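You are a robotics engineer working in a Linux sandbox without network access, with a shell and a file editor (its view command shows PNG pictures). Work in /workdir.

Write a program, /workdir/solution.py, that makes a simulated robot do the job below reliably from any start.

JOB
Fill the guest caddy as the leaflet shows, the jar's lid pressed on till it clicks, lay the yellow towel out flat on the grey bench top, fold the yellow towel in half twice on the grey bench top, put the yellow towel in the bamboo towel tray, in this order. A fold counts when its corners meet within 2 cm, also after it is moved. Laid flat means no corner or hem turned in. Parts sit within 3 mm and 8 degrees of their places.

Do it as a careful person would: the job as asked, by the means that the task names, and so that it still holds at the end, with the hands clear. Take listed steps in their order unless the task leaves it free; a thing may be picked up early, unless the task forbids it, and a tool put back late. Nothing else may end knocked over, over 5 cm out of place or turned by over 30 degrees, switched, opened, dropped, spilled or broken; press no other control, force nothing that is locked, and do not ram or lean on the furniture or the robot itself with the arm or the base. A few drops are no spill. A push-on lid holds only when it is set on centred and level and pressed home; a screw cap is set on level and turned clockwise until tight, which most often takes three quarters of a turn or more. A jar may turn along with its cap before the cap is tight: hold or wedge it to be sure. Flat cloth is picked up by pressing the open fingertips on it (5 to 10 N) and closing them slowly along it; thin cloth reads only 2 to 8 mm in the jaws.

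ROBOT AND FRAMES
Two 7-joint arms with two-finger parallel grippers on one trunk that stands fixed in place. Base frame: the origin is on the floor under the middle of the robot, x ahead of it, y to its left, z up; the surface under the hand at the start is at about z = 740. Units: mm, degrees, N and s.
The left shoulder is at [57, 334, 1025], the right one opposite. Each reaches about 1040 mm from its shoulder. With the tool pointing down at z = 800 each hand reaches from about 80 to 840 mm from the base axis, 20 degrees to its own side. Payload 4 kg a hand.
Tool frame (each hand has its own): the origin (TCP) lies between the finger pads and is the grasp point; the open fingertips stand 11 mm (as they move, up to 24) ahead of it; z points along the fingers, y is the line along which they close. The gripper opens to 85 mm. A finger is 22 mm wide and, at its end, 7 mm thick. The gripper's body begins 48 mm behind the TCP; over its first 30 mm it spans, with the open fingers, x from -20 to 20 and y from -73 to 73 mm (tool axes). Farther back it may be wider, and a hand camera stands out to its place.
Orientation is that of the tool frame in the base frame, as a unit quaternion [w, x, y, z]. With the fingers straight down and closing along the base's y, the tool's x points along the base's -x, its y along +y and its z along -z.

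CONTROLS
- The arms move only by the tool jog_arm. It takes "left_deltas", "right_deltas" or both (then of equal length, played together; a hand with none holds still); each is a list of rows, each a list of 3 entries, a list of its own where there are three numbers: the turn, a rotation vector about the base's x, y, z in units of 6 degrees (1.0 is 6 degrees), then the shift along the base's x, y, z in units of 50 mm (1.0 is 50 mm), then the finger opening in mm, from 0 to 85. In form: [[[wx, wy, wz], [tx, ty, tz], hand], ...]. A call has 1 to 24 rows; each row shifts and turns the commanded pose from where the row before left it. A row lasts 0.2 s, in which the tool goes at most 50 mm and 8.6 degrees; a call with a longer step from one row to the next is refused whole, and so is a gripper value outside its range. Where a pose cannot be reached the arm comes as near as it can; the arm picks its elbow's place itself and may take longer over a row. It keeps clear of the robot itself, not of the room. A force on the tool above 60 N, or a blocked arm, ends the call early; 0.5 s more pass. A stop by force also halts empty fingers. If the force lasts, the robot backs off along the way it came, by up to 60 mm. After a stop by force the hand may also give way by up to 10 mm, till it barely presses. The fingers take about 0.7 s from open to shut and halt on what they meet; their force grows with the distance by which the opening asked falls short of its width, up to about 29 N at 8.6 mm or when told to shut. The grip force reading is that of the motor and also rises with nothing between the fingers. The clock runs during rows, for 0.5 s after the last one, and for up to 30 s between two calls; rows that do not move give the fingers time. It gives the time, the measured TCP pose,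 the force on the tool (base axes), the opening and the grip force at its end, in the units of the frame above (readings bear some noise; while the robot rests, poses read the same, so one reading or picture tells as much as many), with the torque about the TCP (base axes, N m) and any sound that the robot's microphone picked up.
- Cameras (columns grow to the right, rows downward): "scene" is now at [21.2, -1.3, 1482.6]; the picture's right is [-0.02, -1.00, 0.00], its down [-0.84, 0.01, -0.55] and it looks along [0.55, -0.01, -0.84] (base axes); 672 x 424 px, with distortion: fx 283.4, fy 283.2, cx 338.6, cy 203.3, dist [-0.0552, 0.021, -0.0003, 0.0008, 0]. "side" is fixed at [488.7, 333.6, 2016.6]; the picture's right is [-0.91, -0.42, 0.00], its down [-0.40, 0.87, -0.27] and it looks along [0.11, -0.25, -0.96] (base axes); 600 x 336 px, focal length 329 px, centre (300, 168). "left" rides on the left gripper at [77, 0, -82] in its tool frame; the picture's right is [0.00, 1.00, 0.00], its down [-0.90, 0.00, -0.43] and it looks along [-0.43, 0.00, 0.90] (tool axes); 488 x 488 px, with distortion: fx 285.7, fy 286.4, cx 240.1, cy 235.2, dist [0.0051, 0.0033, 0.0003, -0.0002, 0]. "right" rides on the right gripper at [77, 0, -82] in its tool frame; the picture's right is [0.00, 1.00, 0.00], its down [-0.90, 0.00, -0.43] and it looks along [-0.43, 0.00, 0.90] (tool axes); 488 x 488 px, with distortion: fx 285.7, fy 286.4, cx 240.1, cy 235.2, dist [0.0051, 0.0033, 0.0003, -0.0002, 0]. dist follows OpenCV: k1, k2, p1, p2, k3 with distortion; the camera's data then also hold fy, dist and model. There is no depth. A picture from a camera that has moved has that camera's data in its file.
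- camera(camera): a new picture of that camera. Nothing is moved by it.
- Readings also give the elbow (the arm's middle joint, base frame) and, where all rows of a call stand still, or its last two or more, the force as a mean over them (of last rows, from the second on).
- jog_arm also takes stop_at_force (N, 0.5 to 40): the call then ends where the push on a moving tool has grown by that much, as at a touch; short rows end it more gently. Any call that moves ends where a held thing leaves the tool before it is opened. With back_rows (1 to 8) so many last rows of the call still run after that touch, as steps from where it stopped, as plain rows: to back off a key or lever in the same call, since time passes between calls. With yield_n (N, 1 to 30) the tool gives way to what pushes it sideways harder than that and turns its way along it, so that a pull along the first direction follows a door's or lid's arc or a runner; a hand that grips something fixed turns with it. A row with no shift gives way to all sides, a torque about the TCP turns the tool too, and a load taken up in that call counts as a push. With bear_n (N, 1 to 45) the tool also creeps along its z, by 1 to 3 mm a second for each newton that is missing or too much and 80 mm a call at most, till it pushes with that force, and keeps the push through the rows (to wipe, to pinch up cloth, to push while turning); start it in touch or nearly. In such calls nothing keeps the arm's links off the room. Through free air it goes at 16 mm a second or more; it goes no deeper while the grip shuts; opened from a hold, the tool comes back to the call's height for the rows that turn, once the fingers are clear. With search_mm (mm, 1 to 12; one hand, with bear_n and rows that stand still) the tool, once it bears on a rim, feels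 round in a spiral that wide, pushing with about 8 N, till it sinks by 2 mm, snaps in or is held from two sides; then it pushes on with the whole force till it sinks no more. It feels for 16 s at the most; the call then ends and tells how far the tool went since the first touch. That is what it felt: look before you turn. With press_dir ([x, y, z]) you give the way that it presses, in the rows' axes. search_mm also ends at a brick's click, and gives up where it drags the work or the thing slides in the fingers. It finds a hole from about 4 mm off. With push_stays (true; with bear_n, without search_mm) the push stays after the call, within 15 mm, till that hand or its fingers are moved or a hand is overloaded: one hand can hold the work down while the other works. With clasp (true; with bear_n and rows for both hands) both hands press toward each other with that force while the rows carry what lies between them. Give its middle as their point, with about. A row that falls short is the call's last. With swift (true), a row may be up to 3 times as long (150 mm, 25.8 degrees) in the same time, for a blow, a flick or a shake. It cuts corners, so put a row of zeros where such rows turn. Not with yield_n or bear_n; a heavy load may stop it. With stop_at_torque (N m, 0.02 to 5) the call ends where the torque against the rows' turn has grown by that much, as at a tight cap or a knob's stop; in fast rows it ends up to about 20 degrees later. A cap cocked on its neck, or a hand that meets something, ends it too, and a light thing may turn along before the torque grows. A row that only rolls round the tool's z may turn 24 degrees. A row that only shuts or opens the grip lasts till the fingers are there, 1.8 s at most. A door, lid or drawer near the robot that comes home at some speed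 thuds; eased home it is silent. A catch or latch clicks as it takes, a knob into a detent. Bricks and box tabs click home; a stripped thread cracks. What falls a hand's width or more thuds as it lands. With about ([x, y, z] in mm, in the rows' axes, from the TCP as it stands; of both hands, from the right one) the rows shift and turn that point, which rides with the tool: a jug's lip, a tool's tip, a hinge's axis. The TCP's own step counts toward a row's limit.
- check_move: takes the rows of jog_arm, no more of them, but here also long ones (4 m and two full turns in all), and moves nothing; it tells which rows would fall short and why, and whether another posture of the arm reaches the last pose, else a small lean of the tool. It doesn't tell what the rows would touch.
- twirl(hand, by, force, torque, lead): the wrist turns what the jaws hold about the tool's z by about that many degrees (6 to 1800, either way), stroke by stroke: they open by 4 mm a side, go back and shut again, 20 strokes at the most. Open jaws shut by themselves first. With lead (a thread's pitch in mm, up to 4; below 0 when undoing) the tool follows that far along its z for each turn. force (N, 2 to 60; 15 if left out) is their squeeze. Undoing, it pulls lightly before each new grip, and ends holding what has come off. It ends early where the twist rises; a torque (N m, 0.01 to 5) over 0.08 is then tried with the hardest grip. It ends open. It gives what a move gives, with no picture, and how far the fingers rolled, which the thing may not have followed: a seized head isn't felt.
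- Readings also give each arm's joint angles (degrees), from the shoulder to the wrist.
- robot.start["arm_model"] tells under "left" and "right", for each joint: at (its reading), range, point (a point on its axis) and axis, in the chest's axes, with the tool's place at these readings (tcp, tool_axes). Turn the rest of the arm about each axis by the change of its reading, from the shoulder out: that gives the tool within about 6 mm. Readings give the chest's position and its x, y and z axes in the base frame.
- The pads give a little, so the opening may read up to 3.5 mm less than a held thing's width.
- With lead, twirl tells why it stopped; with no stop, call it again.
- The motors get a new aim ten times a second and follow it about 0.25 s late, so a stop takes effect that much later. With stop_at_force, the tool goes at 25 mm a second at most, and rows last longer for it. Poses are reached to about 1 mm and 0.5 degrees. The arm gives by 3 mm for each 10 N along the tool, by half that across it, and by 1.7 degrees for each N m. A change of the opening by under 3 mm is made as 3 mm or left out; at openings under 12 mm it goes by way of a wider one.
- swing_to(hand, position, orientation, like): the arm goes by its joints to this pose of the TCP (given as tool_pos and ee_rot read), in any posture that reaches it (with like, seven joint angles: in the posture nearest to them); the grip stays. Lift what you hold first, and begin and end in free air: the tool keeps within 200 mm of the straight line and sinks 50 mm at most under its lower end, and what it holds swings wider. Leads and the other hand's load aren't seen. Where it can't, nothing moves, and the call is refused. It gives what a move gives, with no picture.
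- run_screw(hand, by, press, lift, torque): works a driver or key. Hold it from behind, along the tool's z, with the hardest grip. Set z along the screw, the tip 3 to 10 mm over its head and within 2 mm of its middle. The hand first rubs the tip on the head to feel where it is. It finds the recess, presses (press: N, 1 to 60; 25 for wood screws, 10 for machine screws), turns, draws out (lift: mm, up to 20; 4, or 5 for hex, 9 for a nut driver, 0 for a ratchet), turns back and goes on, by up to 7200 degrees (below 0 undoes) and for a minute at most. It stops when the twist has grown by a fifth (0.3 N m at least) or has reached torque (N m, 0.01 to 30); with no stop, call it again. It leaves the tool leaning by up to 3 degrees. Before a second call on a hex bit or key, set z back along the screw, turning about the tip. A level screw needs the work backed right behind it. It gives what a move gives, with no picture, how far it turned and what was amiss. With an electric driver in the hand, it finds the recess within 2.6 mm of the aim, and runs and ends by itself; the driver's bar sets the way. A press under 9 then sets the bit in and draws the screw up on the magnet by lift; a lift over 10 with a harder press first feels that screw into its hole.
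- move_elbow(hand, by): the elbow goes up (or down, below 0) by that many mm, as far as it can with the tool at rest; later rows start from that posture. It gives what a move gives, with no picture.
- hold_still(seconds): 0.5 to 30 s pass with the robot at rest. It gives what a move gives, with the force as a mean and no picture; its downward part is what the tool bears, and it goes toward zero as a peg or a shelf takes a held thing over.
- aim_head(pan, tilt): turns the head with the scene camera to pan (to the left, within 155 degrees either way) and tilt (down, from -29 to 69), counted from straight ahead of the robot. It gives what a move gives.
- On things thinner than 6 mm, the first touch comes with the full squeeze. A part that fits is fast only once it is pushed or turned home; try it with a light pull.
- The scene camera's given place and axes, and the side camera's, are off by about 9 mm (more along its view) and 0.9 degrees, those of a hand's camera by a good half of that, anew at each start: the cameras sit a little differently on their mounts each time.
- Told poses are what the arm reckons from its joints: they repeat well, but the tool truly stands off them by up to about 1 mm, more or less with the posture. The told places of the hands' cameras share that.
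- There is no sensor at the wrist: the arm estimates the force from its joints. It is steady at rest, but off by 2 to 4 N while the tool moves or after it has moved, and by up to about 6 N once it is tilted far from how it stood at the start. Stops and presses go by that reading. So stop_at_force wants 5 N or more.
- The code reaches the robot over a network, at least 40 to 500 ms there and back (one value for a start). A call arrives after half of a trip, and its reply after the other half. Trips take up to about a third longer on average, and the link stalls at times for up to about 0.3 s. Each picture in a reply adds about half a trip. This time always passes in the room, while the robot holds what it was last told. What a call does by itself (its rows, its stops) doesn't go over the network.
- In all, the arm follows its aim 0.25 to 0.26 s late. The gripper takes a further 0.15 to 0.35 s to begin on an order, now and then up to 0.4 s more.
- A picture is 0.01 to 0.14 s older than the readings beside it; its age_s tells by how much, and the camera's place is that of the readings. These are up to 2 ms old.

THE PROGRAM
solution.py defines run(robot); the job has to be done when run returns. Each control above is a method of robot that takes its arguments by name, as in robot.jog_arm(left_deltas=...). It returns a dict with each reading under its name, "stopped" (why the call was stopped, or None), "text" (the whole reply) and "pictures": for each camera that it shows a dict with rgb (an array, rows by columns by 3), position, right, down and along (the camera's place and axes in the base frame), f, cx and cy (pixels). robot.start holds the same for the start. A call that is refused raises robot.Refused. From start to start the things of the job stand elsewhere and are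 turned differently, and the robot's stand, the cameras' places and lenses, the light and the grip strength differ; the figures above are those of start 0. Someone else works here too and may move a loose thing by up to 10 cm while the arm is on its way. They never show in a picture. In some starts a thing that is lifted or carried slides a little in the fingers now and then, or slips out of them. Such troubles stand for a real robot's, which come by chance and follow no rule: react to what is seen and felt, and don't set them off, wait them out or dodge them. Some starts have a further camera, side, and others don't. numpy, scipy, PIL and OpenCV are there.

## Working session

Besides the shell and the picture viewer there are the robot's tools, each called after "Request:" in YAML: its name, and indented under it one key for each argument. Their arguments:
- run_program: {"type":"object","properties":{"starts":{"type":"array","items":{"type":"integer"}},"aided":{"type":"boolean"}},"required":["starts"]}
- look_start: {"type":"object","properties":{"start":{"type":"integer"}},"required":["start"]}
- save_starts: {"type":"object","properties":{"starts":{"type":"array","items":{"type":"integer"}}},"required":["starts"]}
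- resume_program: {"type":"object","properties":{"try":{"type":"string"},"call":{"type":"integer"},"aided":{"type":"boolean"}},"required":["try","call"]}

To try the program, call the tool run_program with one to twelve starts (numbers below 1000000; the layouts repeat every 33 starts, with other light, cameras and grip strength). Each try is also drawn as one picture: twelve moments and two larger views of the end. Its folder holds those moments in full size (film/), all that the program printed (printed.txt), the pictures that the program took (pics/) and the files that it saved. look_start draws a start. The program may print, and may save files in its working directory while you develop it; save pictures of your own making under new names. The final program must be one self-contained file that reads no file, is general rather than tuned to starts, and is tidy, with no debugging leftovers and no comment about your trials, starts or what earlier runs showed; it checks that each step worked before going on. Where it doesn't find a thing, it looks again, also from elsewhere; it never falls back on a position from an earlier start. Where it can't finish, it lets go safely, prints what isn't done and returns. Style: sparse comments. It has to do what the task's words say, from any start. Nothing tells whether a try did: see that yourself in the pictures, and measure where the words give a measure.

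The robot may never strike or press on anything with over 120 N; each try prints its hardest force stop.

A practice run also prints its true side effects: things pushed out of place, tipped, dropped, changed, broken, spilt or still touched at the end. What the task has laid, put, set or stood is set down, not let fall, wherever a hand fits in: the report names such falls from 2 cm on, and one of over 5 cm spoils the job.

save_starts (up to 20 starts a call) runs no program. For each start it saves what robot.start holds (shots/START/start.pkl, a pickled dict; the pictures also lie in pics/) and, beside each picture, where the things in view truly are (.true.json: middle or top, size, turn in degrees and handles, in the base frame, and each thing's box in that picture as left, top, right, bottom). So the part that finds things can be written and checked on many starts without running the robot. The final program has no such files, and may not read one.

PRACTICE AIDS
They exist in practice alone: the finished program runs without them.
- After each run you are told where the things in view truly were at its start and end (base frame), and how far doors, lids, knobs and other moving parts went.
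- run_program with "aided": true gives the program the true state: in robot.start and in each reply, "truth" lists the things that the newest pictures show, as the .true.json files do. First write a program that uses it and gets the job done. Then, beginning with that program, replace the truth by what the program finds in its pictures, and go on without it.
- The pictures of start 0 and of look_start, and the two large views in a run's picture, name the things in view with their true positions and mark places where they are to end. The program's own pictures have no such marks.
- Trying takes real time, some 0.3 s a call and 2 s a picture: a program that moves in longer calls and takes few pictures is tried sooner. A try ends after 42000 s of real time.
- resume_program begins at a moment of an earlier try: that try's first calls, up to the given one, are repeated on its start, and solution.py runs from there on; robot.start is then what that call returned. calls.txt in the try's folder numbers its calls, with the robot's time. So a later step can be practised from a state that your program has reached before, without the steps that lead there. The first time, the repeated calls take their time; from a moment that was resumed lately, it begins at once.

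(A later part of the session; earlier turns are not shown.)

View /tmp/a.png

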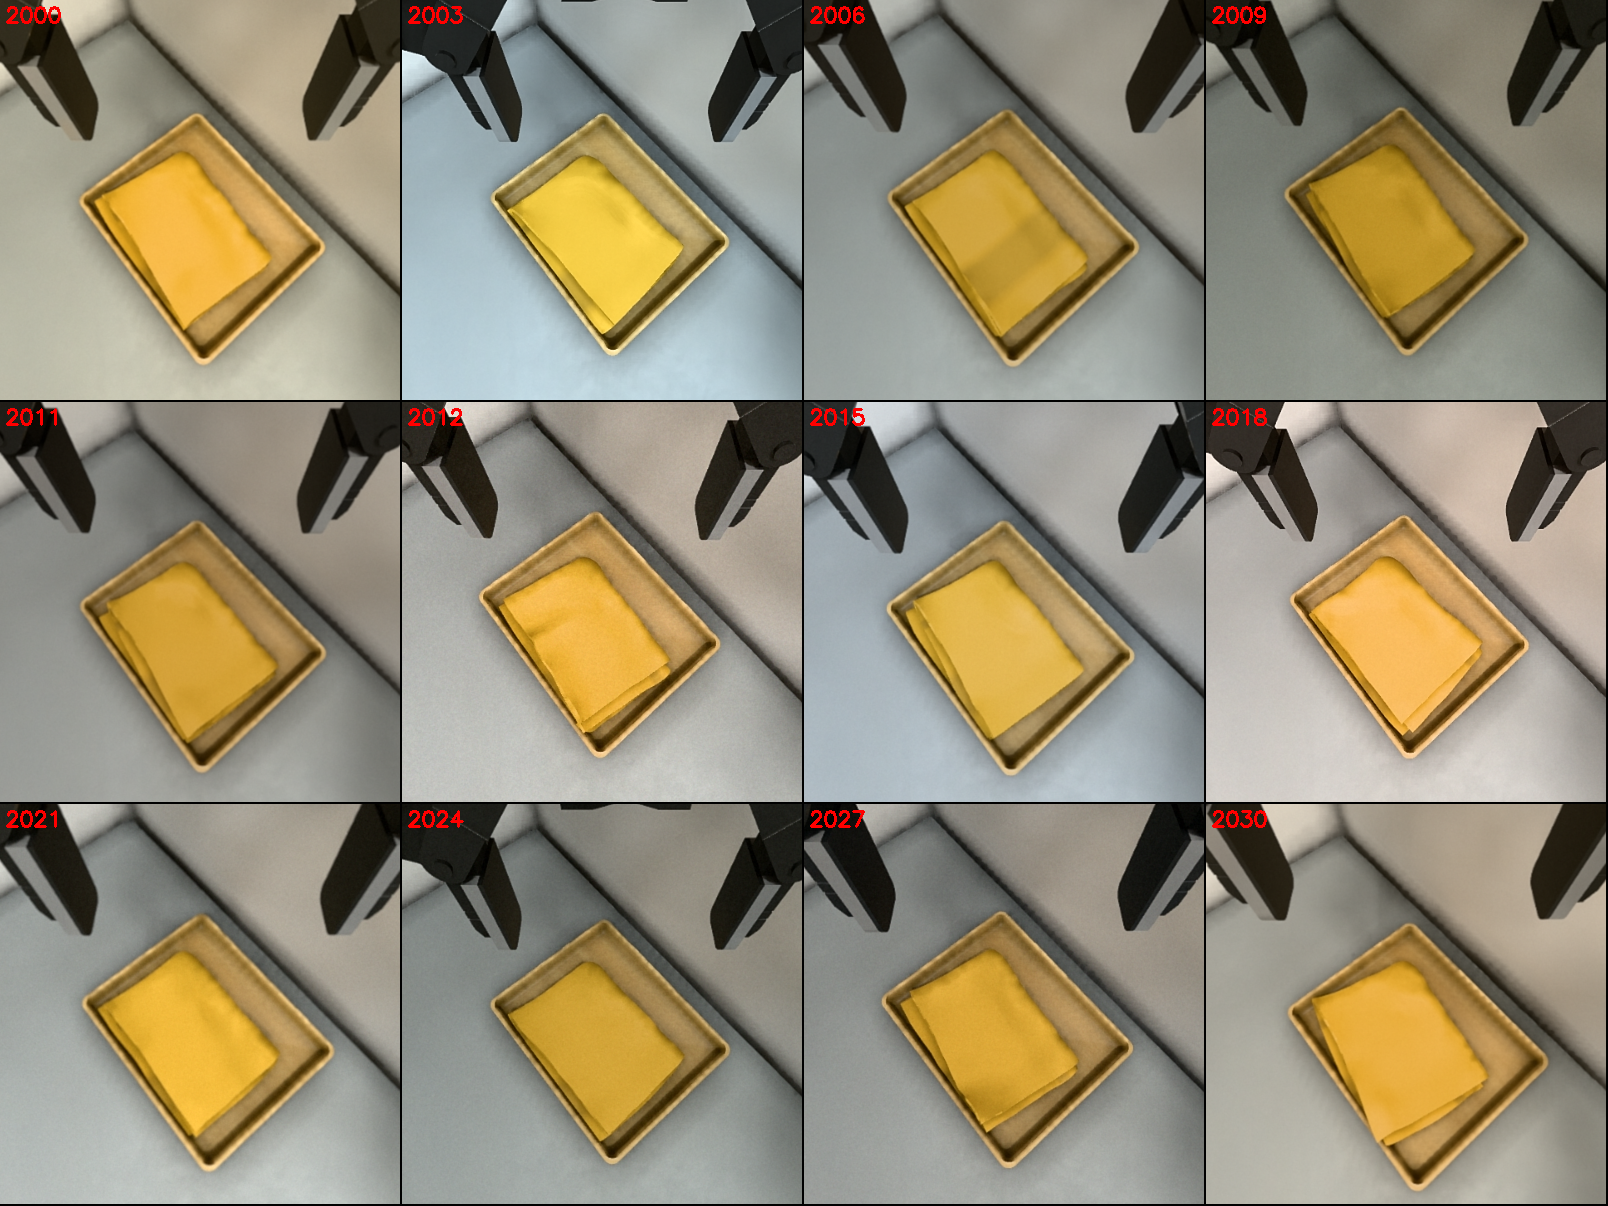

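```bash
cd /workdir; for r in runs/078_*; do echo "${r: -4} clicks $(grep -i '^#' $r/log.txt | grep -ci click) thuds $(grep -ci thud $r/log.txt) | $(grep -B3 'SCORE flat' $r/log.txt | grep '> quad' | tail -1 | sed 's/.*\]\] //' | tr -s ' ')"; done; grep -B12 '^#134\|^#209' runs/078_start2009/log.txt | grep '> grip' | cut -c1-60
echo '--- lines only in the tested build that are not logging:'; diff <(cat dev/p[1-9][0-9]_*.py) solution.py | grep '^[<>]' | grep -v 'report(\|note(\|score(\|show(' | cut -c1-150
echo '--- tested == parts + tail:'; cmp <(cat dev/p[1-9][0-9]_*.py /tmp/x60.py) dev/tested_078.py && echo same
grep -n 'open(\|_STOP\|import os\|import time\|truth\|report(\|pickle' solution.py; grep -n '#' solution.py | grep -v -- '----' | cut -c1-150; grep -n 'print(' solution.py | cut -c1-140
(cat solution.py; echo '_final=run'; cat dev/dev_common.py dev/x8.py; echo 'run=guarded(_final)'; cat dev/fake60.py) > /tmp/s.py; V=0 N=31 OMP_NUM_THREADS=1 timeout 150 python3 dev/mock.py 31 /tmp/s.py 2>&1 | grep 'LIMIT\|Error\|Not done\|All steps\|Traceback'; cmp solution.py final_v2.py && echo final in place
```

```text
2000 clicks 0 thuds 0 | [1, 1, 1, 1] 2 [-5. -1. -7. -5.] [-50. -1.] 0 1.03
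2003 clicks 0 thuds 0 | [1, 1, 1, 1] 2 [-6. -5. -8. -6.] [-48. 0.] 0 1.03
2006 clicks 0 thuds 0 | [1, 1, 1, 1] 2 [-7. -2. -4. -5.] [-49. -1.] 0 1.02
2009 clicks 0 thuds 0 | [1, 1, 1, 1] 5 [-3. -4. -8. -4.] [-54. 15.] 1 1.03
2011 clicks 0 thuds 0 | [1, 1, 1, 1] 5 [ 3. -3. -5. 1.] [54. 3.] -2 1.01
2012 clicks 0 thuds 0 | [1, 1, 1, 1] 3 [-2. -2. -6. -2.] [-49. 0.] 0 1.02
2015 clicks 0 thuds 0 | [1, 1, 1, 1] 2 [-6. -2. -6. -3.] [-49. 4.] 1 1.02
2018 clicks 0 thuds 0 | [1, 1, 1, 1] 3 [-4. -3. -5. -3.] [-46. 6.] 1 1.02
2021 clicks 0 thuds 0 | [1, 1, 1, 1] 4 [-5. -4. -7. -5.] [-47. 4.] 1 1.03
2024 clicks 0 thuds 0 | [1, 1, 1, 1] 3 [-4. -3. -6. -5.] [-50. 0.] 0 1.03
2027 clicks 0 thuds 0 | [1, 1, 1, 1] 4 [-5. -5. -7. -5.] [-49. 1.] 0 1.03
2030 clicks 0 thuds 0 | [1, 1, 1, 1] 4 [ 5. -5. -9. -1.] [67. 20.] -6 1.02
  > grip lid 47.6 [-0.3  0.2  0.4]
  > grip soap 69.9 [-0.   0.3  0.4]
--- lines only in the tested build that are not logging:
<         except Trouble as trouble:
>         except Trouble:
<                 note = (round(cost, 1), round(strain, 1), grip.point, 'pitch', round(np.degrees(np.arccos(-tool.R[2, 2]))), 'yaw', round(wrap(a[2].y
<         for name, s in (("gauge", steady), ("gauge wide", slid)):
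<             except Trouble as trouble:
>             except Trouble:
<             except Trouble as trouble:
>             except Trouble:
--- tested == parts + tail:
same
334:        # A turn of half a circle could go either way round, so it is left to a swing.
465:        # Rows that ask for fast joints make the arm throw its elbow outward, so they are shortened.
911:    # Before the camera's seat is known, a thing may seem a little higher or lower than it is.
936:# Where each part belongs in the caddy's frame, and how deep it goes in there.
941:# The middle of the pads' contact, the line they close along, and how far they may reach below that middle.
1229:        # The pads centre the part between them and leave it where it was along them.
1261:                # The fingertips meet the dish's rim, and have to be off it when they open.
2095:        # The leading finger stays while the other one draws back, then sweeps the turned-up edge over.
2214:        print(f"All steps are done; the towel's top layer stops about {towel.shortfall:.0f} mm short of the corner.")
2216:        print(f"Not done: {undone} ({trouble}).")
All steps are done; the towel's top layer stops about 10 mm short of the corner.
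final in place
```

View /workdir/runs/078_start2027/film.png

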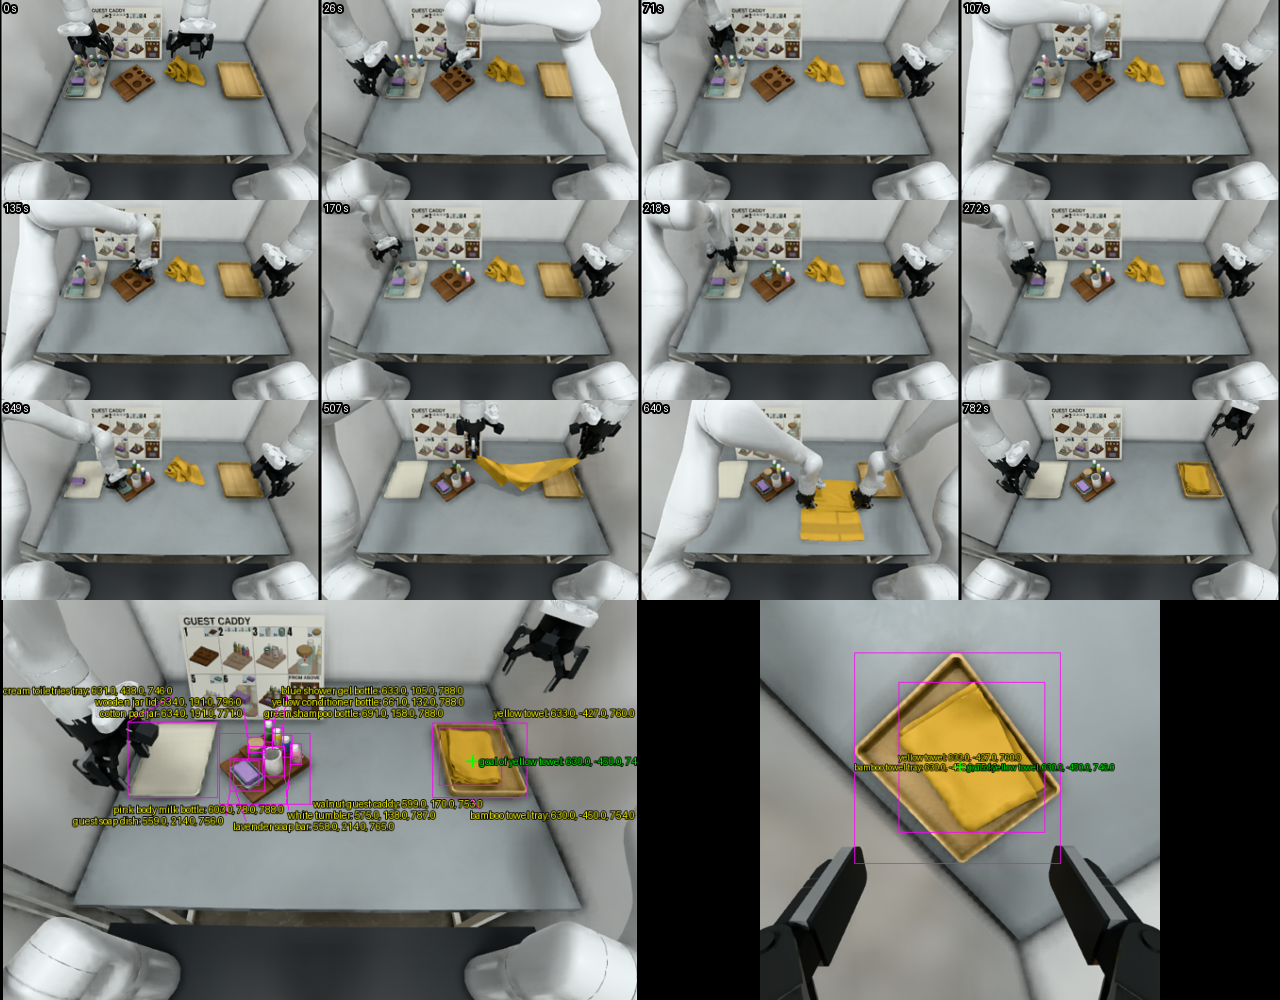

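```bash
cd /workdir; grep -n -A3 'def clicked' solution.py; for r in runs/078_*; do echo "${r: -4} $(grep -h '> press' $r/log.txt | tail -1 | tr -s ' ' | cut -c1-150)"; done
```

```text
1320:    def clicked(self):
1321-        return any("snap" in sound or "click" in sound for sound in self.rig.sounds)
1322-
1323-    def fit_part(self, part):
2000  > press 33 [ 1.4 -0.1 -0.7] [-4.6 4.2 32.1] ['snap']
2003  > press 33 [ 1.3 -0.5 -1.7] [-7.8 2.7 33.1] ['snap']
2006  > press 20 [ 0.4 -0.4 -0.2] [-3.1 2.7 20.3] ['snap']
2009  > press 33 [ 0.7 -0. -0.7] [-8.6 0.2 33.4] ['snap']
2011  > press 20 [ 0.2 -0.6 -0.2] [-5.1 3.4 20.3] ['snap']
2012  > press 20 [ 1.3 -1.1 0.5] [-4.2 0.8 20.9] ['snap']
2015  > press 20 [ 0.1 -0.5 -0.2] [-3.7 2.2 19.4] ['snap']
2018  > press 20 [-0. 0.2 -0.2] [-5.6 3.4 20.2] ['snap']
2021  > press 33 [ 1.2 -0.7 -0.7] [-7.5 2.8 33.6] ['snap']
2024  > press 33 [ 2.2 -0.3 -0.4] [-8.9 3.2 34.1] ['snap']
2027  > press 20 [-0.2 -0.6 -0.3] [-4.8 1.5 19.2] ['snap']
2030  > press 20 [ 1. -0. -0.5] [-1.9 3.7 19.9] ['snap']
```

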